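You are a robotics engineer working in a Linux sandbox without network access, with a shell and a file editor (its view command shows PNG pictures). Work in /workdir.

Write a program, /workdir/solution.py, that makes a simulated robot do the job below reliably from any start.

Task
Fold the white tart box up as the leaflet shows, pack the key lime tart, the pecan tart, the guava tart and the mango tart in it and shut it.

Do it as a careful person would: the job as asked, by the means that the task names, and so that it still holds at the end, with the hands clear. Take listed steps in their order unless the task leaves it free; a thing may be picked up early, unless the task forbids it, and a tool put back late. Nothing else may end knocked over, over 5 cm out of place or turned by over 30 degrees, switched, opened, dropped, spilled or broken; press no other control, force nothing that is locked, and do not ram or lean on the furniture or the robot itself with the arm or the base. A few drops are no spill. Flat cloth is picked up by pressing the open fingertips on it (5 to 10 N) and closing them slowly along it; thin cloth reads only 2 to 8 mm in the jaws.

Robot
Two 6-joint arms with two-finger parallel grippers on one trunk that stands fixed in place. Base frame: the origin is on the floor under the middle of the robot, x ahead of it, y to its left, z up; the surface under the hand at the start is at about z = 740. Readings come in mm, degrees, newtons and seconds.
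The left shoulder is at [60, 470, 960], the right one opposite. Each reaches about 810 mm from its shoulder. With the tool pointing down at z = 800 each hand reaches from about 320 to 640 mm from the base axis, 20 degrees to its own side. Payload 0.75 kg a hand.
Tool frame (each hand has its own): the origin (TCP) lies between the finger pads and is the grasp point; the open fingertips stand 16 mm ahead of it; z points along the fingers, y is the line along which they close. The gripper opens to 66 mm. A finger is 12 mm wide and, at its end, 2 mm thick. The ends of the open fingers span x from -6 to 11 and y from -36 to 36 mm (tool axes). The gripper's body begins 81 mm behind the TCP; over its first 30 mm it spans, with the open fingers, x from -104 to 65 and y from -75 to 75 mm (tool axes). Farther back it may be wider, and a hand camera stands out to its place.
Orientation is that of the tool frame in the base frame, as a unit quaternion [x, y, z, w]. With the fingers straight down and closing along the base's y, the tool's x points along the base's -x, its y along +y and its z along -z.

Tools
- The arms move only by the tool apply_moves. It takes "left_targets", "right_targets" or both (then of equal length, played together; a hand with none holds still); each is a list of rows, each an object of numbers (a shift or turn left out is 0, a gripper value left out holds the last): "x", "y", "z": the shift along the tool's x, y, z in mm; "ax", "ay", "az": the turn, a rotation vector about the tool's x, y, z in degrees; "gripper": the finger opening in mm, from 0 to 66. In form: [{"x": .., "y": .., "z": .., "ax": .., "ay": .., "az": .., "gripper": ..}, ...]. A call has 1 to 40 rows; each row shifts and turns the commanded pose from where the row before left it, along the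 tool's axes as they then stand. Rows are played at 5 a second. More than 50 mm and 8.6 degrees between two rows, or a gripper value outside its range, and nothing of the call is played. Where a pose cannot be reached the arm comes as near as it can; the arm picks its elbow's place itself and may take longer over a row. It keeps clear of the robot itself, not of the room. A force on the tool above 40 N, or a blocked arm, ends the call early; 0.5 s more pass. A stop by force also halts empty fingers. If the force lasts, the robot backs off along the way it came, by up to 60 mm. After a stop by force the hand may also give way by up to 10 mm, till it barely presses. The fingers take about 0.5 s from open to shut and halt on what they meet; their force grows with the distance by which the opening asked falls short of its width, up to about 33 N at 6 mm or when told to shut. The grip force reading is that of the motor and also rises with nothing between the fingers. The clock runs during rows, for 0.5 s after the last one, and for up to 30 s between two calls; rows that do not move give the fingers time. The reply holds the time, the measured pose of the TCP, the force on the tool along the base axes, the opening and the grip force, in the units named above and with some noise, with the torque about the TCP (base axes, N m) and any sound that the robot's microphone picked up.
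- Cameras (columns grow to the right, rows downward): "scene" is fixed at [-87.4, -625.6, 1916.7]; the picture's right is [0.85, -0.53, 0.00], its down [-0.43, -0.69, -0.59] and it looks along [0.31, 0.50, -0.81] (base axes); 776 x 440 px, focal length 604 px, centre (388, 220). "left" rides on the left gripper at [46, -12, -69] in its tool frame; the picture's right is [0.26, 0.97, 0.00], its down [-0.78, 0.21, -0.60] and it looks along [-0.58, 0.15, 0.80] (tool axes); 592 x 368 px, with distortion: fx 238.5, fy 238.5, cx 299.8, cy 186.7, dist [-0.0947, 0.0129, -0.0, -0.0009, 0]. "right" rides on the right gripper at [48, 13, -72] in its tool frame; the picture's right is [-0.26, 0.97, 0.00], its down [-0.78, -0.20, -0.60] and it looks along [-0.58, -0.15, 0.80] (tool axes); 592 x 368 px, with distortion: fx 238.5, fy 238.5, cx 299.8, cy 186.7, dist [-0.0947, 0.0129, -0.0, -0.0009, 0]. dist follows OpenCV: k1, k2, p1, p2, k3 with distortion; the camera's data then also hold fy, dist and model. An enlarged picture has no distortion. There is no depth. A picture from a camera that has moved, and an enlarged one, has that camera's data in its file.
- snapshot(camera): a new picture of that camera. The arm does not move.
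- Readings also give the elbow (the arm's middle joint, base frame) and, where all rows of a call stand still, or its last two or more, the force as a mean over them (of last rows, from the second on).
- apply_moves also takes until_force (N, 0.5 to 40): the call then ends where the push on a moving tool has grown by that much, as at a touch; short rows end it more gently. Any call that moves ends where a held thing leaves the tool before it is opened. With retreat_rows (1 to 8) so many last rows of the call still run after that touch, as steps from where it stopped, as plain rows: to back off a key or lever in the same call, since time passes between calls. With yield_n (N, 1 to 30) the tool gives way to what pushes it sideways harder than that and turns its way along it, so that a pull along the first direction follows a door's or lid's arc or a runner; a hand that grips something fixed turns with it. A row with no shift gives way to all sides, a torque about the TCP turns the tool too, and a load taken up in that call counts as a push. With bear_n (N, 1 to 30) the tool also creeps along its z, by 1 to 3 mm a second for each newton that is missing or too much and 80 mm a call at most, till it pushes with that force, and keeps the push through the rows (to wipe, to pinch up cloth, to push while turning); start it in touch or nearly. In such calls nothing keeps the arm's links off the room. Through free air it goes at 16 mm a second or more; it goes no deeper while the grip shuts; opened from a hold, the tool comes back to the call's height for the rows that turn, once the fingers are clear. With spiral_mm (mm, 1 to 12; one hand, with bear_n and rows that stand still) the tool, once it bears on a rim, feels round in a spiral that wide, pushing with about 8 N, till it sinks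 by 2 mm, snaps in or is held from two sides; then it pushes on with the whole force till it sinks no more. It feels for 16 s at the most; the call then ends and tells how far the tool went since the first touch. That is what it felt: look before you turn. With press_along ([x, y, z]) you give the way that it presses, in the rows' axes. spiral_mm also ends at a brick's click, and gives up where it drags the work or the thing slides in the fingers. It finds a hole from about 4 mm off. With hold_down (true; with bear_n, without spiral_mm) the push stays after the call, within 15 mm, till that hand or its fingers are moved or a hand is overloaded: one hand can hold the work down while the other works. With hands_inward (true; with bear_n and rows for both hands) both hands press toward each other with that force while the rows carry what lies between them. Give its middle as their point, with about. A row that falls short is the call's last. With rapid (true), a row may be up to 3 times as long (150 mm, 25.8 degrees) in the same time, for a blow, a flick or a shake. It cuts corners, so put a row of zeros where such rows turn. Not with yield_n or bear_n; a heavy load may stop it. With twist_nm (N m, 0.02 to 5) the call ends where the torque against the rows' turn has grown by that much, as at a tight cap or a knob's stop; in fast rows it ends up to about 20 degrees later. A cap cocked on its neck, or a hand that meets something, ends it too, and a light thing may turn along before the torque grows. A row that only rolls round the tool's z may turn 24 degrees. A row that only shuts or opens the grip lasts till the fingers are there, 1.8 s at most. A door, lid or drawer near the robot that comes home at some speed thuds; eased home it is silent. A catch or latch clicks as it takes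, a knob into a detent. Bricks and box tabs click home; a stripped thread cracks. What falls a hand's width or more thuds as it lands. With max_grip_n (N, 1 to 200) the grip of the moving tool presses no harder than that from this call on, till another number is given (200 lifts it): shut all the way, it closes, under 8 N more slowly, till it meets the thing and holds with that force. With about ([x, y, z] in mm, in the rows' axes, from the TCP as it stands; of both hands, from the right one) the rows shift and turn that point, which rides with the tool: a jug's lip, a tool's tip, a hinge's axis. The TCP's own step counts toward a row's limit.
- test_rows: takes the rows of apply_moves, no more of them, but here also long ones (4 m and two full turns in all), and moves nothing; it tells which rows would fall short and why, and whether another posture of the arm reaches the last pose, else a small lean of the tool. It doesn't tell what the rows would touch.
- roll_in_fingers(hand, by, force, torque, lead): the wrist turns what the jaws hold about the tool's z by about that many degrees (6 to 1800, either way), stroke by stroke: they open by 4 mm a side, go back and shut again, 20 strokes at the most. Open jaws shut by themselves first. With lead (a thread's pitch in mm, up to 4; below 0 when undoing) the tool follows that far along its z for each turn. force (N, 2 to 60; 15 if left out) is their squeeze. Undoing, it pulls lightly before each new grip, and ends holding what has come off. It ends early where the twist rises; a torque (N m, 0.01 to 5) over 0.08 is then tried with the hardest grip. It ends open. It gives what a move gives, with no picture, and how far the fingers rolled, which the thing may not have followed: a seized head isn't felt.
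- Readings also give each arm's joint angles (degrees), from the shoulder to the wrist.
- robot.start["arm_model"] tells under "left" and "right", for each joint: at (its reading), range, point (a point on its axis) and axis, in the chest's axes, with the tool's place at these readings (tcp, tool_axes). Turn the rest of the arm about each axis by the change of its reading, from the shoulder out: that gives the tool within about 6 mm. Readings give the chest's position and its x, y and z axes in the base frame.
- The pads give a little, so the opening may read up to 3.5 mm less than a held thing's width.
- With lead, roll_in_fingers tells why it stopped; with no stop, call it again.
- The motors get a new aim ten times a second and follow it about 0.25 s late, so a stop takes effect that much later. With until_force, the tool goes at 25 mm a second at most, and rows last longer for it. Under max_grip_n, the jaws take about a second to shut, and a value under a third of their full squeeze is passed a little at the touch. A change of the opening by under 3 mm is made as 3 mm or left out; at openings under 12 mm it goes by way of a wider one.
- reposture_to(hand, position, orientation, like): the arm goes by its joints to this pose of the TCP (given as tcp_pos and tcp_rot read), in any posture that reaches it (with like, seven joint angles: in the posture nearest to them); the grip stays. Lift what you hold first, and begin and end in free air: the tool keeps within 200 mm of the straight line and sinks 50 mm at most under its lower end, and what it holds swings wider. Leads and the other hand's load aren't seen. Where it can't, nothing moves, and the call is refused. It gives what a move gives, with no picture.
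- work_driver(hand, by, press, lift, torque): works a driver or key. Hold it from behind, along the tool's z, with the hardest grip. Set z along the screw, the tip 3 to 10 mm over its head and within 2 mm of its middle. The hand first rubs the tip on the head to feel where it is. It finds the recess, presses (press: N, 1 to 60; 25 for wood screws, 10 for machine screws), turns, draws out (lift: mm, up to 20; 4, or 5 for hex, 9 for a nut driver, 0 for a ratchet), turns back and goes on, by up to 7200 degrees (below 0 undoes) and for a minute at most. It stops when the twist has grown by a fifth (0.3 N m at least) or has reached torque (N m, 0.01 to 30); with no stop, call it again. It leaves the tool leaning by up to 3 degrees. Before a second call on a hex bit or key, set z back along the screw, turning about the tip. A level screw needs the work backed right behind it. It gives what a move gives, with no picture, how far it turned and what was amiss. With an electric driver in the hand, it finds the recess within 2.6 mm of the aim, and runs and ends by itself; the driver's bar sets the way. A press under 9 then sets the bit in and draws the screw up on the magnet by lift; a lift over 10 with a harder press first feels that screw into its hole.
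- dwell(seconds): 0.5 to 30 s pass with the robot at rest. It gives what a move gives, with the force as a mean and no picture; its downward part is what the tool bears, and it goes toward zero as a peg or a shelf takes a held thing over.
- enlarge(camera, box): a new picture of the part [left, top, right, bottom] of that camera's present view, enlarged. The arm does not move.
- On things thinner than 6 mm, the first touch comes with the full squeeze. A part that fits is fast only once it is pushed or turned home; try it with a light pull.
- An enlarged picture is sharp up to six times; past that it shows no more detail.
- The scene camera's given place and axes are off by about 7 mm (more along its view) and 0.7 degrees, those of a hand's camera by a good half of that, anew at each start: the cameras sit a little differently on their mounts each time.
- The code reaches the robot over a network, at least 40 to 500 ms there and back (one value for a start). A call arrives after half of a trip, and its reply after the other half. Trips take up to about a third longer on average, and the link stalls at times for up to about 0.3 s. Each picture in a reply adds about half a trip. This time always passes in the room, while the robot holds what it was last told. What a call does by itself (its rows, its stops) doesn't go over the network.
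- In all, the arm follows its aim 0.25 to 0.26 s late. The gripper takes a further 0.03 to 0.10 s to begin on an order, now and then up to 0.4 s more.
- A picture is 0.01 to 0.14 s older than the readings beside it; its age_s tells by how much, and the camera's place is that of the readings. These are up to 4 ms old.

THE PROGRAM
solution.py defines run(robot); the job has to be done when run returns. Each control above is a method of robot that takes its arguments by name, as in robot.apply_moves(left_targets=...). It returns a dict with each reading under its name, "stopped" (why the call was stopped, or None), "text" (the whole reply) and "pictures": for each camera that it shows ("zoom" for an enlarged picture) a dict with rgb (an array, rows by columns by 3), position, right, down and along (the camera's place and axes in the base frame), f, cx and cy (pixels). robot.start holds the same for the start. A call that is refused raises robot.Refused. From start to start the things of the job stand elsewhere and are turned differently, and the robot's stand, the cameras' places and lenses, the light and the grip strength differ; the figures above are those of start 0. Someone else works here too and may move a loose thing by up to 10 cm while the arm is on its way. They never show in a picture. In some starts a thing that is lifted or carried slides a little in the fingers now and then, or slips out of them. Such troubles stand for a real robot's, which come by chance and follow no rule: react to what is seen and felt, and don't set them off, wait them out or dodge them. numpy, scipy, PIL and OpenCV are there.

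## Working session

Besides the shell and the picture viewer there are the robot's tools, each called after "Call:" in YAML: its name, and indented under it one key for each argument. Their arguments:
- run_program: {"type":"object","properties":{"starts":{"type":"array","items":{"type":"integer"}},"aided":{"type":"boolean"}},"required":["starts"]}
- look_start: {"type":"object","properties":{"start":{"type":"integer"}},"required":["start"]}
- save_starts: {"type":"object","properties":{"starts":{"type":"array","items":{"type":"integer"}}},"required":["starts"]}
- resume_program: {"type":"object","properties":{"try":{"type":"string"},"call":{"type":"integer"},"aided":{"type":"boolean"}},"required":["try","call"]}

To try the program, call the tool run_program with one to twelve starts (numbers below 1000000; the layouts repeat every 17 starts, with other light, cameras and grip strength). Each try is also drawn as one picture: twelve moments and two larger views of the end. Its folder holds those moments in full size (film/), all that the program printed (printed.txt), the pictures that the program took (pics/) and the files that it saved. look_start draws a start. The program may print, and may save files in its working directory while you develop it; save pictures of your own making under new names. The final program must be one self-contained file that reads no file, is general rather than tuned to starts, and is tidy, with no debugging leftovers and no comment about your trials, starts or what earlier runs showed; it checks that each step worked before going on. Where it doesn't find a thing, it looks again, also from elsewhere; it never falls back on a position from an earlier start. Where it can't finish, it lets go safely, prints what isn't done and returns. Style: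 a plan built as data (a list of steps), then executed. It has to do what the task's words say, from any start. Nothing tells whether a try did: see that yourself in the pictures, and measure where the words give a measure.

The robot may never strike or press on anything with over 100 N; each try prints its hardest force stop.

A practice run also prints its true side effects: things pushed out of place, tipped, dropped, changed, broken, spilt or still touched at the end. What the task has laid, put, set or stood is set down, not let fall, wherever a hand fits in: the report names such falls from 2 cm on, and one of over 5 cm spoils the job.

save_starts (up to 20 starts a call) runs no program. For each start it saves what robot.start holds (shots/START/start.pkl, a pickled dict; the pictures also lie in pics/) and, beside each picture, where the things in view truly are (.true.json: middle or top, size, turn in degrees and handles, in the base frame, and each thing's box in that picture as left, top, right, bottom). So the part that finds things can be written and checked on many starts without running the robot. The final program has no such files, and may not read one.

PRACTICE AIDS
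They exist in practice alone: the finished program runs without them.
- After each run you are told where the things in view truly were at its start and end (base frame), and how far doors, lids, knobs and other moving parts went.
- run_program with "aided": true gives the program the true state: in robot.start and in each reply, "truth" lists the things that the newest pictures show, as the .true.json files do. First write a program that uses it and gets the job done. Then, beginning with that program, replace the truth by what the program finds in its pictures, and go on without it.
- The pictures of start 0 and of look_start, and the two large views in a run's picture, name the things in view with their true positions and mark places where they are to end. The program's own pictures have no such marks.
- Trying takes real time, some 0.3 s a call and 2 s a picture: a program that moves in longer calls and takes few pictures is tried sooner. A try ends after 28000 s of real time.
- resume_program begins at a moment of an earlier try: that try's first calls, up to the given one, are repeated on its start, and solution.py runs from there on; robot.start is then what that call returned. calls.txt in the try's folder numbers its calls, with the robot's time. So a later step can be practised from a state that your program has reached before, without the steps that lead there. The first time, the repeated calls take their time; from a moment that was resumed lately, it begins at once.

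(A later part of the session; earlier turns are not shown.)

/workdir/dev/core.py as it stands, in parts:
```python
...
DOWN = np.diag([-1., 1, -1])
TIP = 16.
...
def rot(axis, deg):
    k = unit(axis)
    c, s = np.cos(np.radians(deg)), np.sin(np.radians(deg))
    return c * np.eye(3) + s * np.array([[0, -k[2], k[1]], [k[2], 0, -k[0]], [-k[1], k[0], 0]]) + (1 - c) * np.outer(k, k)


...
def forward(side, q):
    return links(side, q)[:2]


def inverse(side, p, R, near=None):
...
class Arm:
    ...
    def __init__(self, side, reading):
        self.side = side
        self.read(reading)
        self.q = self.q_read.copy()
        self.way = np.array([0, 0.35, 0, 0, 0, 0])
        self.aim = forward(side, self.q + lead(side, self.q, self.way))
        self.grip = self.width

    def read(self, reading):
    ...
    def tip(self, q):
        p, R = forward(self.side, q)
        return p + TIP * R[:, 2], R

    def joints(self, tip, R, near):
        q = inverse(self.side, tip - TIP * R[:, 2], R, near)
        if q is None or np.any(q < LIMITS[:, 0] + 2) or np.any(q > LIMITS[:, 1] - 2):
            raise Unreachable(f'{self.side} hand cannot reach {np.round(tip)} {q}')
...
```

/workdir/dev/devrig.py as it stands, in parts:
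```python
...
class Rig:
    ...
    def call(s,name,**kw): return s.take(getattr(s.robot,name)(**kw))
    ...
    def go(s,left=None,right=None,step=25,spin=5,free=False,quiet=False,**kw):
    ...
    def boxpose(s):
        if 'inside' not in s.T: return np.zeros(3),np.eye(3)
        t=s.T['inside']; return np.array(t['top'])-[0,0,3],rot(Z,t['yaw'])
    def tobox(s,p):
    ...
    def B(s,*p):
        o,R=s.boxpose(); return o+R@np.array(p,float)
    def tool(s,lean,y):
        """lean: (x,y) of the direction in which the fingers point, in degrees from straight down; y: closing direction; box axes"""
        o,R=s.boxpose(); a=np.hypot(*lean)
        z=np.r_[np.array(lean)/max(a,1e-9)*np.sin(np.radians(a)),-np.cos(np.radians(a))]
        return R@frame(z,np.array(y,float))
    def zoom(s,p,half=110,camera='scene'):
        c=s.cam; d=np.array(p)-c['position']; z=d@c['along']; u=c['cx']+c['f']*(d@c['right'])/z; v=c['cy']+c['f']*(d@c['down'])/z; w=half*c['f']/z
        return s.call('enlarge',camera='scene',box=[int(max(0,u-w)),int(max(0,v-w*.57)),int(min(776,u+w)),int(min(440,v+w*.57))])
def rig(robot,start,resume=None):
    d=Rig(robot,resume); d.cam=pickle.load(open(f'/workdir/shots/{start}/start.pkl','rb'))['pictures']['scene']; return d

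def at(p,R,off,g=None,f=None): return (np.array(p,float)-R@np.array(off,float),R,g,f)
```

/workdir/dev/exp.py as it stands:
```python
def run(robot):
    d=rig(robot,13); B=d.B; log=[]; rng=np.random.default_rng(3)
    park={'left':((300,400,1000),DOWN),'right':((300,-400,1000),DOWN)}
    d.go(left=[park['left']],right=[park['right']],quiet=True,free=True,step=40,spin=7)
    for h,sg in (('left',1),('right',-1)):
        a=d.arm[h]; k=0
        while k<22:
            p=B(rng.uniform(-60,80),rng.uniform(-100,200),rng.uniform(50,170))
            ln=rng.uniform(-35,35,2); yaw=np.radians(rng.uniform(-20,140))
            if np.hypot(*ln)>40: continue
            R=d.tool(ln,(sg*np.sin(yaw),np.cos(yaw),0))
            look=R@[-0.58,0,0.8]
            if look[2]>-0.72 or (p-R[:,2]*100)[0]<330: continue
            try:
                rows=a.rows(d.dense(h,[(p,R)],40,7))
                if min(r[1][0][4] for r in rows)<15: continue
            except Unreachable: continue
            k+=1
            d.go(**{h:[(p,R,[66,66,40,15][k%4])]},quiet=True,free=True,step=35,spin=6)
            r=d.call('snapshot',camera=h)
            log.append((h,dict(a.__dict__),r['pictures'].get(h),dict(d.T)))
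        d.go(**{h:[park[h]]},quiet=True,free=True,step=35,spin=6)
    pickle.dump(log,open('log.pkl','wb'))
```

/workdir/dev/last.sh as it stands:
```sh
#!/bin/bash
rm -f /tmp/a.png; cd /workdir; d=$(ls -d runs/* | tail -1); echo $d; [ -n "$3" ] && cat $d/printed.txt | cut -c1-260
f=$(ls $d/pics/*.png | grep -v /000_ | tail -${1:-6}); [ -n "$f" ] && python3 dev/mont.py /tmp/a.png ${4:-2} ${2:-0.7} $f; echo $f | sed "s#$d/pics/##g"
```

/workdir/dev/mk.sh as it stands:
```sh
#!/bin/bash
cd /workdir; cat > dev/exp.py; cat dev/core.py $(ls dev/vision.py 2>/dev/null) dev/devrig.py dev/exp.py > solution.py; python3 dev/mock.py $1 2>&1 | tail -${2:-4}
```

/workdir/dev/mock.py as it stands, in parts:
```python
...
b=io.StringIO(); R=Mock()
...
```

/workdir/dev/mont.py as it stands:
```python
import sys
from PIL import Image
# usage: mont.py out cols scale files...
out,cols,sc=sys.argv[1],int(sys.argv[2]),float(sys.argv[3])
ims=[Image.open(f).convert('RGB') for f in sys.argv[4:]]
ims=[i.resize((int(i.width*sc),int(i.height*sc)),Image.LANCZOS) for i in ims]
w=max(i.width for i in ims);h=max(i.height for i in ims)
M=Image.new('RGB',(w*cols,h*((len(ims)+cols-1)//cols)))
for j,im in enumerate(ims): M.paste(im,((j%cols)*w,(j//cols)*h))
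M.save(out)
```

```bash
cd /workdir; python3 - <<'E'
s=open('dev/core.py').read()
s=s.replace('''        self.side = side
        self.read(reading)
''','''        self.side = side
        self.offsets, self.shift = np.zeros(6), np.zeros(3)
        self.read(reading)
''')
s=s.replace('''        p, R = forward(self.side, q)
        return p + TIP * R[:, 2], R

    def joints(self, tip, R, near):
        q = inverse(self.side, tip - TIP * R[:, 2], R, near)
        if q is None or''','''        p, R = forward(self.side, q + self.offsets)
        return p + self.shift + TIP * R[:, 2], R

    def joints(self, tip, R, near):
        q = inverse(self.side, tip - self.shift - TIP * R[:, 2], R, near + self.offsets)
        q = None if q is None else q - self.offsets
        if q is None or''')
open('dev/core.py','w').write(s)
s=open('dev/devrig.py').read()
s=s.replace("    d=Rig(robot,resume); d.cam","""    d=Rig(robot,resume)
    if start==13:
        for h,c in (('left',[-0.66,-0.48,0.37,1.95,0.76,-3.68,3.65,1.09,-2.47]),('right',[-0.42,-0.05,-0.11,0.96,1.66,0.9,5.06,1.68,-2.59])): d.arm[h].offsets,d.arm[h].shift=np.array(c[:6]),np.array(c[6:])
    d.cam""")
s=s.replace('''        t=s.T['inside']; return np.array(t['top'])-[0,0,3],rot(Z,t['yaw'])''','''        t=s.T['inside']; o,R=np.array(t['top'])-[0,0,3],rot(Z,t['yaw']); o[2]=740
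        N={k:v for k,v in {'front wall':(0,-83.2),'right side':(91.4,-1.7),'left side':(-91.4,-1.7),'back wall':(0,79.8)}.items() if k in s.T and s.T[k]['n']==t['n']}
        if len(N)<3: return o,R
        A=np.array(list(N.values())); P=np.array([s.T[k]['pivot'][:2] for k in N]); a,b=A-A.mean(0),P-P.mean(0)
        R=rot(Z,np.degrees(np.arctan2((a[:,0]*b[:,1]-a[:,1]*b[:,0]).sum(),(a*b).sum())))
        return np.r_[P.mean(0)-R[:2,:2]@A.mean(0),740],R''')
open('dev/devrig.py','w').write(s)
E
dev/mk.sh <<'E'
def run(robot):
    d=rig(robot,13); B=d.B; F=(0,0,-6)
    RL=d.tool((0,0),(0,1,0))
    d.go(left=[(B(0,80,150),RL,66),(B(0,80,15),RL)],right=[((380,-200,950),DOWN,66)],free=True)
    d.go(left=[(B(0,80,3),RL),(None,None,None,F)],step=5)
    d.go(left=[((360,190,743),DOWN,None,F)],step=8,spin=2)
    d.go(left=[((360,190,790),DOWN)],step=15)
    d.call('snapshot',camera='scene')
    RR=d.tool((15,28),(-1,0.55,0)); RL=d.tool((-5,-10),(1,0,0)); c=(6,33,0)
    d.go(left=[(B(100,80,80),d.tool((0,0),(1,1,0))),at(B(154,45,30),RL,c)],right=[(B(0,-60,150),RR,66),(B(20,-30,20),RR)],free=True)
    d.go(left=[at(B(154,45,10),RL,c)],right=[(B(20,-30,10),RR)],free=True)
    d.go(right=[(B(20,-30,5),RR),(None,None,None,(0,0,-8))],left=[at(B(154,45,0),RL,c),at(B(154,45,0),RL,c,None,(0,0,-2))],step=4)
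    d.call('snapshot',camera='left')
    d.go(left=[at(B(144,45,0),RL,c,None,(0,0,-1)),at(B(143,45,0),RL,c,None,(-3,0,0))],step=3)
    d.call('snapshot',camera='left')
    for a in (5,10,20,30):
        r=51; d.go(left=[at(B(91.5+r*np.cos(np.radians(a)),45,r*np.sin(np.radians(a))),RL,c,None,(-3,0,0))],step=3)
        if a in(10,30): d.call('snapshot',camera='left')
    d.zoom(B(90,0,30),150)
E
```

```text
    new = self.joints(tip, Q, q)
  File "/workdir/solution.py", line 147, in joints
    raise Unreachable(f'{self.side} hand cannot reach {np.round(tip)} {q}')
<run_path>.Unreachable: left hand cannot reach [535.  97. 774.] [ 35.1  68.8  26.4   9.3  84.1 -60.8]
```

Call:
run_program:
  starts: [13]
  aided: true

```text
start 13: the program ran to its end; ended at 30 s after 18 calls; force stops 0; side effects: tart box is still touched; picture: runs/011_start13/film.png
truly, at the start (base frame, mm): white tart box middle [410.0, 72.0, 741.0], turned -7.0 degrees; key lime tart middle [544.0, -239.0, 754.0], turned 113.0 degrees; white tart box inside top [410.0, 74.0, 743.0], turned -7.0 degrees; pecan tart middle [511.0, -164.0, 754.0], turned 138.0 degrees; guava tart middle [469.0, -272.0, 754.0], turned 163.0 degrees; mango tart middle [436.0, -196.0, 754.0], turned -172.0 degrees; small baking tin middle [490.0, -218.0, 744.0], turned 113.0 degrees; white tart box left side middle [292.0, 87.0, 741.0], turned to 0.0 degrees (shut 90.0, open 0.0); white tart box left front ear middle [279.0, -20.0, 741.0], turned to -0.0 degrees (shut 90.0, open 0.0); white tart box left back ear middle [306.0, 194.0, 741.0], turned to 0.0 degrees (shut 90.0, open 0.0); white tart box inner wall middle [389.0, -94.0, 741.0], turned to -0.0 degrees (shut 90.0, open 0.0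); white tart box front wall middle [396.0, -35.0, 741.0], turned to -0.0 degrees (shut 90.0, open 0.0); white tart box wall top middle [392.0, -65.0, 741.0], turned to -0.0 degrees (shut 90.0, open 0.0); white tart box back wall middle [423.0, 180.0, 741.0], turned to -0.0 degrees (shut 90.0, open 0.0); white tart box left lid wing middle [330.0, 299.0, 741.0], turned to 0.0 degrees (shut 90.0, open 0.0); white tart box right front ear middle [513.0, -49.0, 741.0], turned to -0.0 degrees (shut 90.0, open 0.0)
truly, at the end (base frame, mm): white tart box middle [375.0, 93.0, 741.0], turned -4.0 degrees; key lime tart middle [544.0, -239.0, 754.0], turned 113.0 degrees; white tart box inside top [375.0, 94.0, 743.0], turned -4.0 degrees; pecan tart middle [511.0, -164.0, 754.0], turned 138.0 degrees; guava tart middle [469.0, -272.0, 754.0], turned 163.0 degrees; mango tart middle [436.0, -196.0, 754.0], turned -172.0 degrees; white tart box right side middle [493.0, 84.0, 741.0], turned to -0.0 degrees (shut 90.0, open 0.0); white tart box front wall middle [367.0, -15.0, 742.0], turned to 0.0 degrees (shut 90.0, open 0.0); white tart box right back ear middle [501.0, 191.0, 742.0], turned to 0.0 degrees (shut 90.0, open 0.0); white tart box wall top middle [365.0, -45.0, 742.0], turned to 0.0 degrees (shut 90.0, open 0.0); white tart box right front ear middle [485.0, -24.0, 742.0], turned to 0.0 degrees (shut 90.0, open 0.0); white tart box back wall middle [383.0, 201.0, 741.0], turned to 0.0 degrees (shut 90.0, open 0.0); white tart box inner wall middle [363.0, -75.0, 742.0], turned to 0.0 degrees (shut 90.0, open 0.0); white tart box left side middle [257.0, 101.0, 742.0], turned to 0.0 degrees (shut 90.0, open 0.0); white tart box left front ear middle [249.0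, -6.0, 742.0], turned to 0.0 degrees (shut 90.0, open 0.0); white tart box right lid wing middle [498.0, 299.0, 742.0], turned to 0.0 degrees (shut 90.0, open 0.0)
truly, parts that move: white tart box left side turns from 90 (shut) to 0 (open) degrees: 0 at the start, 0 to 0 on the way, 0 at the end; white tart box left front ear turns from 90 (shut) to 0 (open) degrees: -0 at the start, -0 to -0 on the way, 0 at the end; white tart box left back ear turns from 90 (shut) to 0 (open) degrees: 0 at the start, 0 to 0 on the way, 0 at the end; white tart box inner wall turns from 90 (shut) to 0 (open) degrees: -0 at the start, -0 to -0 on the way, 0 at the end; white tart box front wall turns from 90 (shut) to 0 (open) degrees: -0 at the start, -0 to -0 on the way, 0 at the end; white tart box wall top turns from 90 (shut) to 0 (open) degrees: -0 at the start, -0 to -0 on the way, 0 at the end; white tart box back wall turns from 90 (shut) to 0 (open) degrees: -0 at the start, -0 to -0 on the way, 0 at the end; white tart box left lid wing turns from 90 (shut) to 0 (open) degrees: 0 at the start, 0 to 0 on the way, 0 at the end
#1 t=3.9 L [-1.1 80.2 16.7] e=[-1.3  0.6  1.7] F=[-0.2 -0.5  1.6] w=65.9 R [   5.5 -275.2  210.6] e=[0.2 0.3 0.6] F=[-4.9 -5.1 -1.1] w=65.9
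       box [410.0, 72.0, 741.0] -7.0 tilt 0 
#2 t=5.6 L [-3.4 82.1  2.9] e=[-2.1  1.5 -0.1] F=[-7.4  6.6 16.3] w=65.7
       box [411.0, 71.0, 741.0] -7.0 tilt 0 
#3 t=8.3 L [-23.4  92.1   2.5] e=[ 3.6 -2.7 -0.5] F=[ 7.9 -6.3  1. ] w=65.8
       box [378.0, 92.0, 742.0] -5.0 tilt 0 
#4 t=9.9 L [-27.8  92.7  47.9] e=[-0.9 -1.4 -2.1] F=[-0.7  1.7 -4.1] w=65.9
       box [378.0, 92.0, 742.0] -5.0 tilt 0 
#6 t=15.7 L [120.5  39.6  32.6] e=[-0.6  0.1 -1.2] F=[-11.7   7.5   0.9] w=65.9 R [ 21.1 -30.8  18.4] e=[ 1.  -0.9 -1.6] F=[-4.7 -8.1  1.5] w=65.9
       box [378.0, 92.0, 742.0] -5.0 tilt 0 
#7 t=16.8 L [120.7  39.1  14.9] e=[-0.4 -0.4  1.1] F=[ 1.6 -1.5  2.3] w=65.9 R [ 21.6 -29.2  10.3] e=[1.7 0.7 0.3] F=[-4.1 -5.8  2.5] w=65.9
       box [378.0, 92.0, 742.0] -5.0 tilt 0 
#8 t=18.5 L [120.5  39.9   5. ] e=[-0.6  0.4  1.1] F=[-8.8  5.9  9.4] w=65.4 R [ 21.6 -29.1   6. ] e=[1.7 0.8 1. ] F=[-0.7 -1.9 12.2] w=65.9
       box [378.0, 92.0, 741.0] -5.0 tilt 0 
#10 t=21.1 L [112.1  38.    4.7] e=[ 1.8 -1.8  0.8] F=[15.2 -7.5 -4. ] w=65.9
       box [378.0, 92.0, 741.0] -5.0 tilt 0 
#12 t=23.0 L [111.5  38.2   8.1] e=[ 1.1 -1.  -0.2] F=[17.2 -7.8 -5.7] w=65.9
       box [377.0, 92.0, 741.0] -5.0 tilt 0 rs=3
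#13 t=24.2 L [111.5  38.3  11.2] e=[ 1.5 -1.2 -1.6] F=[16.2 -7.7 -4.8] w=65.9
       box [376.0, 92.0, 741.0] -5.0 tilt 0 rs=7
#15 t=26.5 L [104.1  34.6  17.9] e=[-3.8 -4.3 -3.4] F=[10.6 -8.3 -4.2] w=65.9
       box [375.0, 93.0, 741.0] -4.0 tilt 0 
#16 t=28.2 L [99.4 36.4 26.2] e=[-3.6 -3.8 -3.2] F=[11.  -7.  -3.7] w=65.9
       box [375.0, 93.0, 741.0] -4.0 tilt 0
```

```bash
cd /workdir; dev/last.sh 6 0.7 "" 3
```

```text
runs/011_start13
006_scene.png 011_left.png 014_left.png 017_left.png 021_left.png 022_zoom.png
```

View /tmp/a.png

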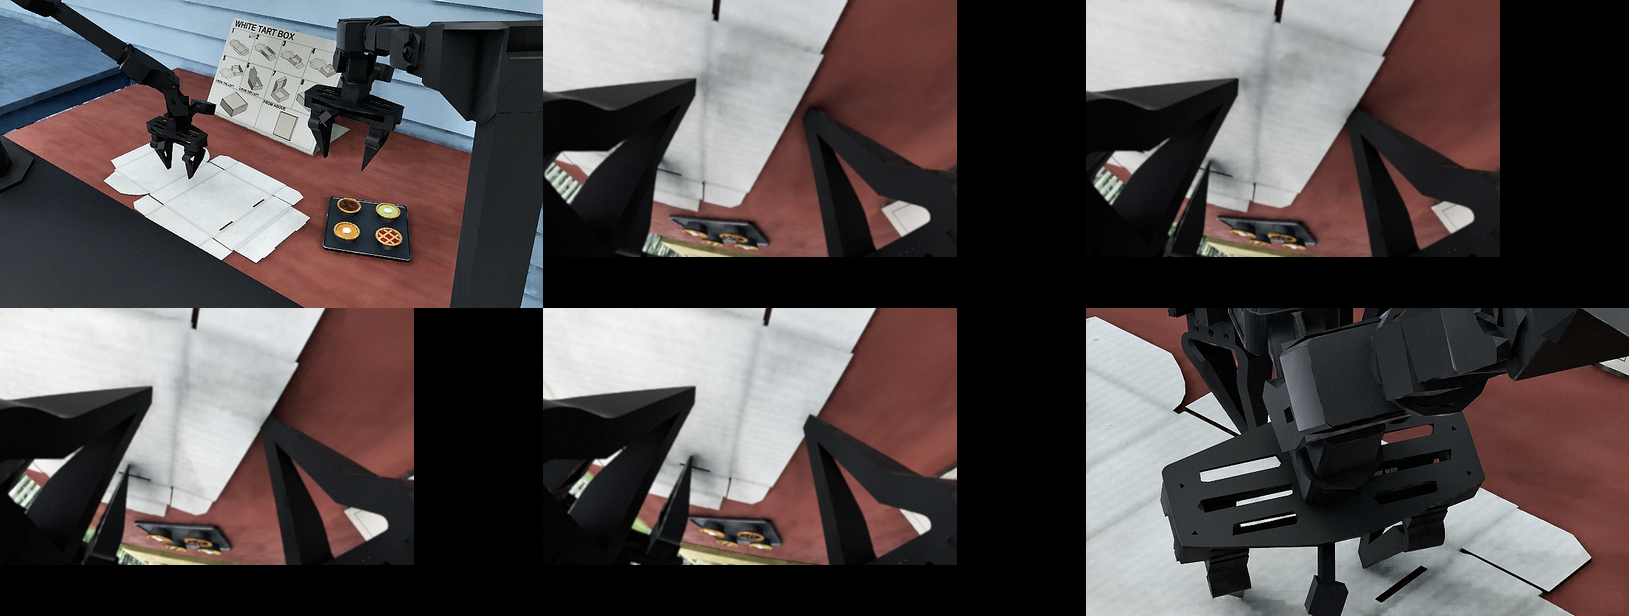

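```bash
cd /workdir; ls; ls dev runs; wc -l dev/*.py; cat dev/core.py
```

```text
__pycache__
dev
pics
runs
shots
solution.py
start0
dev:
cal.py
cal2.py
cal3.py
cal4.py
core.py
devrig.py
exp.py
fing.py
fitj.py
fitj2.py
last.sh
lib0.py
mk.sh
mock.py
mont.py
plot.py
rect.py
vision.py

runs:
002_start13
003_start13
004_start13
005_start13
005_start6
006_start13
007_start13
008_start13
009_start13
010_start13
010_start6
011_start13
   36 dev/cal.py
   30 dev/cal2.py
   39 dev/cal3.py
   36 dev/cal4.py
  169 dev/core.py
   84 dev/devrig.py
   19 dev/exp.py
   18 dev/fing.py
   25 dev/fitj.py
   30 dev/fitj2.py
   93 dev/lib0.py
   38 dev/mock.py
   10 dev/mont.py
   16 dev/plot.py
   26 dev/rect.py
  110 dev/vision.py
  779 total
import numpy as np, cv2
from scipy.spatial.transform import Rotation
from scipy.optimize import least_squares

SIDES = ('left', 'right')
X, Y, Z = np.eye(3)
MIRROR = np.diag([1., -1, 1])
DOWN = np.diag([-1., 1, -1])
TIP = 16.


def unit(v):
    v = np.asarray(v, float)
    return v / np.linalg.norm(v)


def rot(axis, deg):
    k = unit(axis)
    c, s = np.cos(np.radians(deg)), np.sin(np.radians(deg))
    return c * np.eye(3) + s * np.array([[0, -k[2], k[1]], [k[2], 0, -k[0]], [-k[1], k[0], 0]]) + (1 - c) * np.outer(k, k)


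def rotvec(R):
    return np.degrees(Rotation.from_matrix(R).as_rotvec())


def turn(v):
    return Rotation.from_rotvec(np.radians(v)).as_matrix()


def frame(z, y):
    z = unit(z)
    y = unit(np.asarray(y, float) - z * (z @ y))
    return np.column_stack([np.cross(y, z), y, z])


SHOULDER = np.array([60., -470, 960])
UPPER, FORE, WRIST = np.array([60., 0, 300]), 300., 199.8
LIMITS = np.array([[-175, 175], [-104, 70], [2, 178], [-175, 175], [-105, 126], [-175, 175]], float)
STRAIGHT = np.array([[0, 0, 1.], [0, 1, 0], [-1, 0, 0]])


def links(side, q):
    """Tool pose, joint axes and points on them; the left arm is the mirror image of the right."""
    R1 = rot(Z, q[0])
    elbow = SHOULDER + R1 @ rot(Y, q[1]) @ UPPER
    R3 = R1 @ rot(Y, q[1] + q[2] - 90)
    wrist = elbow + R3[:, 0] * FORE
    R4 = R3 @ rot(X, q[3])
    R6 = R4 @ rot(Y, q[4]) @ rot(X, q[5])
    p, R = wrist + R6[:, 0] * WRIST, R6 @ STRAIGHT
    axes = np.array([Z, R1[:, 1], R1[:, 1], R3[:, 0], R4[:, 1], R6[:, 0]])
    points = np.array([SHOULDER, SHOULDER, elbow, wrist, wrist, wrist])
    if side == 'left':
        return MIRROR @ p, MIRROR @ R @ MIRROR, -axes @ MIRROR, points @ MIRROR
    return p, R, axes, points


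def forward(side, q):
    return links(side, q)[:2]


def inverse(side, p, R, near=None):
    if side == 'left':
        p, R = MIRROR @ p, MIRROR @ R @ MIRROR
    R6 = R @ STRAIGHT.T
    w = p - R6[:, 0] * WRIST - SHOULDER
    d, upper = np.linalg.norm(w), np.linalg.norm(UPPER)
    if d > upper + FORE - 1 or d < 100:
        return None
    rise = np.degrees(np.arcsin(w[2] / d))
    a = np.degrees(np.arccos((upper ** 2 + d * d - FORE ** 2) / (2 * upper * d)))
    b = np.degrees(np.arccos((FORE ** 2 + d * d - upper ** 2) / (2 * FORE * d)))
    q1 = np.degrees(np.arctan2(w[1], w[0]))
    q2 = 90 - rise - a - np.degrees(np.arctan2(UPPER[0], UPPER[2]))
    M = (rot(Z, q1) @ rot(Y, b - rise)).T @ R6
    q = np.r_[q1, q2, b - rise + 90 - q2, np.degrees([np.arctan2(M[1, 0], -M[2, 0]), np.arccos(np.clip(M[0, 0], -1, 1)),
                                                      np.arctan2(M[0, 1], M[0, 2])])]
    if near is None:
        return q
    both = [near + (v - near + 180) % 360 - 180 for v in (q, q + [0, 0, 0, 180, -2 * q[4], 180])]
    return min(both, key=lambda v: np.abs(v - near).sum())


def weight_torque(side, q):
    p, R, axes, points = links(side, q)
    masses = ((1, 0.8, (points[1] + points[2]) / 2), (3, 0.9, (points[2] + points[3]) / 2), (5, 1.0, points[3] + R[:, 2] * 80))
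    torque = np.zeros(6)
    for last, mass, centre in masses:
        torque[:last + 1] += np.einsum('ij,ij->i', axes, np.cross(centre - points, -Z * mass * 9.81e-3))[:last + 1]
    return torque


SAG = np.array([0, -0.125, -0.05, 0, 0, 0])
FRICTION = np.array([0.16, 1.05, 0.38, 0.13, 0.14, 0.17])


STIFFNESS = np.array([120, 180, 400, 60, 130, 30.])


def lead(side, q, way, push=None):
    """How far the joints' command has to lie ahead of q, against weight and friction and to push with a force."""
    g = weight_torque(side, q)
    friction = FRICTION.copy()
    friction[1] += 0.07 * (g[1] - 7.3)
    ahead = SAG * g + friction * way
    if push is not None:
        p, R, axes, points = links(side, q)
        ahead += np.degrees(np.cross(axes, p + TIP * R[:, 2] - points) @ push / 1000 / STIFFNESS)
    return ahead


class Unreachable(Exception):
    pass


class Arm:
    """One arm: keeps track of its commanded pose and turns paths of the fingertips into rows."""

    def __init__(self, side, reading):
        self.side = side
        self.offsets, self.shift = np.zeros(6), np.zeros(3)
        self.read(reading)
        self.q = self.q_read.copy()
        self.way = np.array([0, 0.35, 0, 0, 0, 0])
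        self.aim = forward(side, self.q + lead(side, self.q, self.way))
        self.grip = self.width

    def read(self, reading):
        s = self.side
        q = np.array(reading[s + '_joint angles'], float)[[0, 1, 3, 4, 5, 6]]
        self.R_read = Rotation.from_quat(reading[s + '_tcp_rot']).as_matrix()
        self.p_read = np.array(reading[s + '_tcp_pos'], float)
        fine = inverse(s, self.p_read, self.R_read, q)
        self.q_read = fine if fine is not None and np.abs(fine - q).max() < 0.6 else q
        self.width = reading[s + '_width']
        self.force = np.array(reading.get(s + '_mean force', reading[s + '_force']), float)

    def tip(self, q):
        p, R = forward(self.side, q + self.offsets)
        return p + self.shift + TIP * R[:, 2], R

    def joints(self, tip, R, near):
        q = inverse(self.side, tip - self.shift - TIP * R[:, 2], R, near + self.offsets)
        q = None if q is None else q - self.offsets
        if q is None or np.any(q < LIMITS[:, 0] + 2) or np.any(q > LIMITS[:, 1] - 2):
            raise Unreachable(f'{self.side} hand cannot reach {np.round(tip)} {q}')
        return q

    def rows(self, path):
        """path: one (tip, R, grip) a row. Gives (row, state) pairs."""
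        q, way, (p, R), out = self.q, self.way, self.aim, []
        for tip, Q, grip, push in path:
            new = self.joints(tip, Q, q)
            way = np.clip(way + (new - q) / 0.06, -1, 1)
            q = new
            p1, R1 = forward(self.side, q + lead(self.side, q, way, push))
            row = dict(zip(('x', 'y', 'z', 'ax', 'ay', 'az'), map(float, np.r_[R.T @ (p1 - p), rotvec(R.T @ R1)])))
            if grip is not None:
                row['gripper'] = float(grip)
            p, R = p1, R1
            out.append((row, (q, way, (p, R))))
        return out

    def learn(self, gain):
        """After a move through free air, put the miss down to the tracked command."""
        now = inverse(self.side, *self.aim, self.q)
        if now is not None:
            self.aim = forward(self.side, now + gain * (self.q_read - self.q))
```

```bash
cd /workdir; cat dev/vision.py dev/devrig.py dev/mk.sh dev/last.sh dev/mock.py; sed -n '/^def run/,$p' solution.py
```

```text
# ---------------------------------------------------------------- the box

CARD = 3.


def _both(half):
    return half + [(-x, y) for x, y in half[::-1]]


def _panels():
    """name: (parent, a point on the crease, its axis, outline), all in the flat blank's axes: x across, y toward the lid."""
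    P = {'base': (None, None, None, _both([(91.4, -83.2), (91.4, 79.8)])),
         'front': ('base', (0, -83.2), -X, _both([(92.6, -136.2), (92.6, -83.2)])),
         'rim': ('front', (0, -136.2), -X, _both([(88.4, -143.1), (88.4, -136.2)])),
         'inner': ('rim', (0, -143.1), -X, _both([(32.8, -192.7), (34.8, -195.6), (65.8, -195.6), (67.8, -192.7),
                                                 (85.6, -192.7), (88.4, -143.1)])),
         'back': ('base', (0, 79.8), X, _both([(91.2, 79.8), (91.2, 132.9)])),
         'lid': ('back', (0, 132.9), X, _both([(87.3, 132.9), (87.3, 286)])),
         'flap': ('lid', (0, 286), X, _both([(82, 286), (70.3, 331.2)]))}
    for s, tag in ((1, '+'), (-1, '-')):
        def own(points):
            return [(s * x, y) for x, y in points[::s]]
        P['side' + tag] = ('base', (s * 91.4, 0), -s * Y, own([(91.4, -80.2), (144.2, -80.2), (144.2, 76.6), (91.4, 76.6)]))
        P['front ear' + tag] = ('side' + tag, (0, -80), -X, own([(94.7, -138.7), (132, -138.7), (142, -119), (142, -80), (94.7, -80)]))
        P['back ear' + tag] = ('side' + tag, (0, 76.4), X, own([(94.7, 76.4), (142, 76.4), (142, 116.7), (132.3, 136.7), (94.7, 136.7)]))
        P['wing' + tag] = ('lid', (s * 86.8, 0), -s * Y, own([(86.8, 139.3), (97.7, 142.6), (104.5, 147.5), (114, 159), (122.3, 172),
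                                                            (131.1, 188.4), (131.1, 262), (86.8, 278.8)]))
    return P


PANELS = _panels()


def fold(angles):
    """For each panel, the turn and shift that take it from the flat blank to where it is at these crease angles."""
    out = {}
    for name, (parent, point, axis, _) in PANELS.items():
        if parent is None:
            out[name] = np.eye(3), np.zeros(3)
        else:
            R, t = out[parent]
            Q, c = rot(axis, angles.get(name, 0.)), np.r_[point, CARD / 2]
            out[name] = R @ Q, t + R @ (c - Q @ c)
    return out


def _rim_samples(spacing=4.):
    """Points along the cut edges of the blank: panel, place and outward direction."""
    outlines = {n: np.array(p[3], np.float32) for n, p in PANELS.items()}
    out = []
    for name, poly in outlines.items():
        for a, b in zip(poly, np.roll(poly, -1, 0)):
            length = np.linalg.norm(b - a)
            normal = np.array([b[1] - a[1], a[0] - b[0]]) / length
            count = int(length / spacing)
            for k in range(count):
                p = a + (b - a) * (k + 0.5) / count
                probe = tuple(map(float, p + normal))
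                if all(cv2.pointPolygonTest(o, probe, False) < 0 for o in outlines.values()):
                    gap = all(cv2.pointPolygonTest(o, tuple(map(float, p + 6 * normal)), False) < 0 for o in outlines.values())
                    out.append((name, np.r_[p, 0], np.r_[normal, 0], gap))
    return [np.array(c) for c in zip(*out)]


RIM_PANEL, RIM_POINT, RIM_NORMAL, RIM_OPEN = _rim_samples()


class View:
    """A picture with its camera."""

    def __init__(self, picture):
        self.rgb = np.asarray(picture['rgb'], np.float32)
        self.p = np.array(picture['position'], float)
        self.R = turn(rotvec(np.column_stack([picture[k] for k in ('right', 'down', 'along')])))
        self.f = np.array([picture['f'], picture.get('fy', picture['f'])], float)
        self.c = np.array([picture['cx'], picture['cy']], float) - 0.5
        self.dist = np.array(picture.get('dist', np.zeros(5)), float)

    def pixels(self, local):
        z = np.maximum(local[..., 2], 1e-3)
        x, y = local[..., 0] / z, local[..., 1] / z
        k1, k2, p1, p2, k3 = self.dist
        r = np.minimum(x * x + y * y, 6.)
        return np.stack([x * k + 2 * p1 * x * y + p2 * (r + 2 * x * x), y * k + p1 * (r + 2 * y * y) + 2 * p2 * x * y], -1) * self.f + self.c

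    def project(self, points):
        return self.pixels((points - self.p) @ self.R)

    def rays(self, uv):
        uv = np.asarray(uv, float)
        guess = (uv - self.c) / self.f
        for _ in range(12):
            local = np.concatenate([guess, np.ones(guess.shape[:-1] + (1,))], -1)
            guess = guess + (uv - self.pixels(local)) / self.f
        return local @ self.R.T

    def on_level(self, uv, z):
        d = self.rays(uv)
        return self.p + d * ((z - self.p[2]) / d[..., 2])[..., None]

    def inside(self, uv, margin=2):
        h, w = self.rgb.shape[:2]
        return (uv[..., 0] > margin) & (uv[..., 1] > margin) & (uv[..., 0] < w - 1 - margin) & (uv[..., 1] < h - 1 - margin)

    def sample(self, uv, image=None):
        uv = np.clip(uv, -9999, 9999).astype(np.float32)
        return cv2.remap(self.rgb if image is None else image, uv[..., 0], uv[..., 1], cv2.INTER_LINEAR, borderMode=cv2.BORDER_REPLICATE)
import pickle, os, time
np.set_printoptions(precision=1, suppress=True, linewidth=170)
class Rig:
    def __init__(s,robot,resume=None):
        s.robot=robot; s.T={}; s.n=0; s.states={}
        s.arm={h:Arm(h,robot.start) for h in SIDES} if resume is None else None
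        if resume:
            import glob
            st=pickle.load(open(glob.glob(f'/workdir/runs/{resume[0]}_*/states.pkl')[0],'rb'))
            s.states={k:v for k,v in st.items() if k<=resume[1]}
            s.n=resume[1]; a,s.T=pickle.loads(st[s.n]); s.arm={}
            for h in SIDES: s.arm[h]=Arm.__new__(Arm); s.arm[h].__dict__.update(a[h])
        s.take(robot.start,0)
    def take(s,r,n=1):
        s.n+=n; s.last=r
        for t in r.get('truth',[]) or []:
            t=dict(t,n=s.n); s.T[t['name'].replace('white tart box ','')]=t
        if 'left_tcp_pos' in r:
            for a in s.arm.values(): a.read(r)
        s.keep(); return r
    def keep(s):
        s.states[s.n]=pickle.dumps(({h:a.__dict__ for h,a in s.arm.items()},s.T)); pickle.dump(s.states,open('states.pkl','wb'))
    def call(s,name,**kw): return s.take(getattr(s.robot,name)(**kw))
    def dense(s,h,way,step,spin):
        a=s.arm[h]; p,R=a.tip(a.q); out=[]
        for w in way:
            q=p if w[0] is None else np.array(w[0],float); Q=R if len(w)<2 or w[1] is None else w[1]; g=w[2] if len(w)>2 else None; f=np.array(w[3],float) if len(w)>3 and w[3] is not None else None
            v=rotvec(R.T@Q); n=max(1,int(np.ceil(max(np.linalg.norm(q-p)/step,np.linalg.norm(v)/spin)-1e-6)))
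            out+=[(p+(q-p)*k/n,R@turn(v*k/n),g,f) for k in range(1,n+1)]; p,R=q,Q
        return out
    def go(s,left=None,right=None,step=25,spin=5,free=False,quiet=False,**kw):
        P={h:s.dense(h,v,step,spin) for h,v in (('left',left),('right',right)) if v}
        n=max(map(len,P.values()))
        P={h:s.arm[h].rows(v+[v[-1]]*(n-len(v))) for h,v in P.items()}
        for i in range(0,n,40):
            r=s.call('apply_moves',**{h+'_targets':[a for a,b in v[i:i+40]] for h,v in P.items()},**kw)
            for h,v in P.items(): a=s.arm[h]; a.q,a.way,a.aim=v[i:i+40][-1][1]
            if r['stopped']:
                print('STOP',r['stopped'])
                for h in P: a=s.arm[h]; a.q=a.q_read.copy(); a.aim=(a.p_read,a.R_read)
                break
            extra=[l for l in r['text'].split('\n') if not l.startswith(('left_','right_','time','chest','left joints','right joints','stops so'))]
            if extra: print('TEXT',extra)
        if not quiet: s.show(P)
        if free:
            for h in P: s.arm[h].learn(0.6)
        s.keep(); return r
    def show(s,hs=SIDES):
        o=f"#{s.n} t={s.last.get('time')}"
        for h in hs:
            a=s.arm[h]; p,R=a.tip(a.q_read); c,C=a.tip(a.q)
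            o+=f" {h[0].upper()} {s.tobox(p)} e={p-c} F={a.force} w={a.width}"
        print(o); ang=s.angles()
        if ang: print('      ',ang)
    def angles(s):
        b=s.T.get('white tart box'); o=f"box {b['centre']} {b['yaw']} tilt {b['tilt']} " if b else ''
        return o+' '.join(f"{''.join(w[0] for w in k.split()) if k!='lid' else k}={t['now']:.0f}" for k,t in s.T.items() if 'now' in t and t['n']==s.n and abs(t['now'])>0.6)
    def boxpose(s):
        if 'inside' not in s.T: return np.zeros(3),np.eye(3)
        t=s.T['inside']; o,R=np.array(t['top'])-[0,0,3],rot(Z,t['yaw']); o[2]=740
        N={k:v for k,v in {'front wall':(0,-83.2),'right side':(91.4,-1.7),'left side':(-91.4,-1.7),'back wall':(0,79.8)}.items() if k in s.T and s.T[k]['n']==t['n']}
        if len(N)<3: return o,R
        A=np.array(list(N.values())); P=np.array([s.T[k]['pivot'][:2] for k in N]); a,b=A-A.mean(0),P-P.mean(0)
        R=rot(Z,np.degrees(np.arctan2((a[:,0]*b[:,1]-a[:,1]*b[:,0]).sum(),(a*b).sum())))
        return np.r_[P.mean(0)-R[:2,:2]@A.mean(0),740],R
    def tobox(s,p):
        o,R=s.boxpose(); return R.T@(p-o)
    def B(s,*p):
        o,R=s.boxpose(); return o+R@np.array(p,float)
    def tool(s,lean,y):
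        """lean: (x,y) of the direction in which the fingers point, in degrees from straight down; y: closing direction; box axes"""
        o,R=s.boxpose(); a=np.hypot(*lean)
        z=np.r_[np.array(lean)/max(a,1e-9)*np.sin(np.radians(a)),-np.cos(np.radians(a))]
        return R@frame(z,np.array(y,float))
    def zoom(s,p,half=110,camera='scene'):
        c=s.cam; d=np.array(p)-c['position']; z=d@c['along']; u=c['cx']+c['f']*(d@c['right'])/z; v=c['cy']+c['f']*(d@c['down'])/z; w=half*c['f']/z
        return s.call('enlarge',camera='scene',box=[int(max(0,u-w)),int(max(0,v-w*.57)),int(min(776,u+w)),int(min(440,v+w*.57))])
def rig(robot,start,resume=None):
    d=Rig(robot,resume)
    if start==13:
        for h,c in (('left',[-0.66,-0.48,0.37,1.95,0.76,-3.68,3.65,1.09,-2.47]),('right',[-0.42,-0.05,-0.11,0.96,1.66,0.9,5.06,1.68,-2.59])): d.arm[h].offsets,d.arm[h].shift=np.array(c[:6]),np.array(c[6:])
    d.cam=pickle.load(open(f'/workdir/shots/{start}/start.pkl','rb'))['pictures']['scene']; return d

def at(p,R,off,g=None,f=None): return (np.array(p,float)-R@np.array(off,float),R,g,f)
#!/bin/bash
cd /workdir; cat > dev/exp.py; cat dev/core.py $(ls dev/vision.py 2>/dev/null) dev/devrig.py dev/exp.py > solution.py; python3 dev/mock.py $1 2>&1 | tail -${2:-4}
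#!/bin/bash
rm -f /tmp/a.png; cd /workdir; d=$(ls -d runs/* | tail -1); echo $d; [ -n "$3" ] && cat $d/printed.txt | cut -c1-260
f=$(ls $d/pics/*.png | grep -v /000_ | tail -${1:-6}); [ -n "$f" ] && python3 dev/mont.py /tmp/a.png ${4:-2} ${2:-0.7} $f; echo $f | sed "s#$d/pics/##g"
import sys,pickle,json,os,re,runpy,glob
import numpy as np
os.makedirs('/tmp/mock',exist_ok=True); os.chdir('/tmp/mock')
src=open('/workdir/solution.py').read()
G=runpy.run_path('/workdir/solution.py')
m=re.search(r'rig\(robot,(\d+)(?:,\((\S+),(\d+)\))?\)',src.split('def run')[-1]); st=int(m.group(1))
class Mock:
    class Refused(Exception): pass
    def __init__(s):
        s.start=pickle.load(open(f'/workdir/shots/{st}/start.pkl','rb')); T={}
        for c in ('scene','left','right'):
            for t in json.load(open(f'/workdir/shots/{st}/pics/000_{c}.true.json'))['things']: T[t['name']]=t
        s.start['truth']=list(T.values()); s.arm={h:G['Arm'](h,s.start) for h in G['SIDES']}; s.t=0
        if m.group(2):
            a,T=pickle.loads(pickle.load(open(glob.glob(f'/workdir/runs/{eval(m.group(2))}_*/states.pkl')[0],'rb'))[int(m.group(3))])
            for h in s.arm: s.arm[h].__dict__.update(a[h])
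            s.start=s.reply()
    def reply(s):
        r=dict(stopped=None,text='',time=round(s.t,1),pictures={})
        for h,a in s.arm.items():
            p,R=G['forward'](h,a.q); r[h+'_tcp_pos']=p; r[h+'_tcp_rot']=G['Rotation'].from_matrix(R).as_quat(); r[h+'_joint angles']=np.insert(a.q,2,0); r[h+'_width']=a.grip; r[h+'_force']=[0,0,0]; r[h+'_moment']=[0,0,0]
        return r
    def apply_moves(s,left_targets=None,right_targets=None,**kw):
        for h,rows in (('left',left_targets),('right',right_targets)):
            a=s.arm[h]
            for r in rows or []:
                d=np.array([r.get(k,0) for k in 'xyz']); v=np.array([r.get(k,0) for k in('ax','ay','az')])
                assert np.linalg.norm(d)<=50 and np.linalg.norm(v)<=8.6,(h,d,v)
                a.aim=(a.aim[0]+a.aim[1]@d,a.aim[1]@G['turn'](v)); a.grip=r.get('gripper',a.grip)
                c=G['inverse'](h,*a.aim,a.q); assert c is not None,(h,'aim out of reach',a.aim[0])
                a.q=np.clip(a.q,c-G['lead'](h,c,np.ones(6)),c-G['lead'](h,c,-np.ones(6)))
        s.t+=0.2*len(left_targets or right_targets)+0.8
        return s.reply()
    def __getattr__(s,n): return lambda **kw: s.reply()
import io,contextlib
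b=io.StringIO(); R=Mock()
with contextlib.redirect_stdout(b if len(sys.argv)<2 else sys.stdout): G['run'](R)
print('mock ok',round(R.t),'s')
def run(robot):
    d=rig(robot,13); B=d.B; F=(0,0,-6)
    RL=d.tool((0,0),(0,1,0))
    d.go(left=[(B(0,80,150),RL,66),(B(0,80,15),RL)],right=[((380,-200,950),DOWN,66)],free=True)
    d.go(left=[(B(0,80,3),RL),(None,None,None,F)],step=5)
    d.go(left=[((360,190,743),DOWN,None,F)],step=8,spin=2)
    d.go(left=[((360,190,790),DOWN)],step=15)
    d.call('snapshot',camera='scene')
    RR=d.tool((15,28),(-1,0.55,0)); RL=d.tool((-5,-10),(1,0,0)); c=(6,33,0)
    d.go(left=[(B(100,80,80),d.tool((0,0),(1,1,0))),at(B(154,45,30),RL,c)],right=[(B(0,-60,150),RR,66),(B(20,-30,20),RR)],free=True)
    d.go(left=[at(B(154,45,10),RL,c)],right=[(B(20,-30,10),RR)],free=True)
    d.go(right=[(B(20,-30,5),RR),(None,None,None,(0,0,-8))],left=[at(B(154,45,0),RL,c),at(B(154,45,0),RL,c,None,(0,0,-2))],step=4)
    d.call('snapshot',camera='left')
    d.go(left=[at(B(144,45,0),RL,c,None,(0,0,-1)),at(B(143,45,0),RL,c,None,(-3,0,0))],step=3)
    d.call('snapshot',camera='left')
    for a in (5,10,20,30):
        r=51; d.go(left=[at(B(91.5+r*np.cos(np.radians(a)),45,r*np.sin(np.radians(a))),RL,c,None,(-3,0,0))],step=3)
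        if a in(10,30): d.call('snapshot',camera='left')
    d.zoom(B(90,0,30),150)
```

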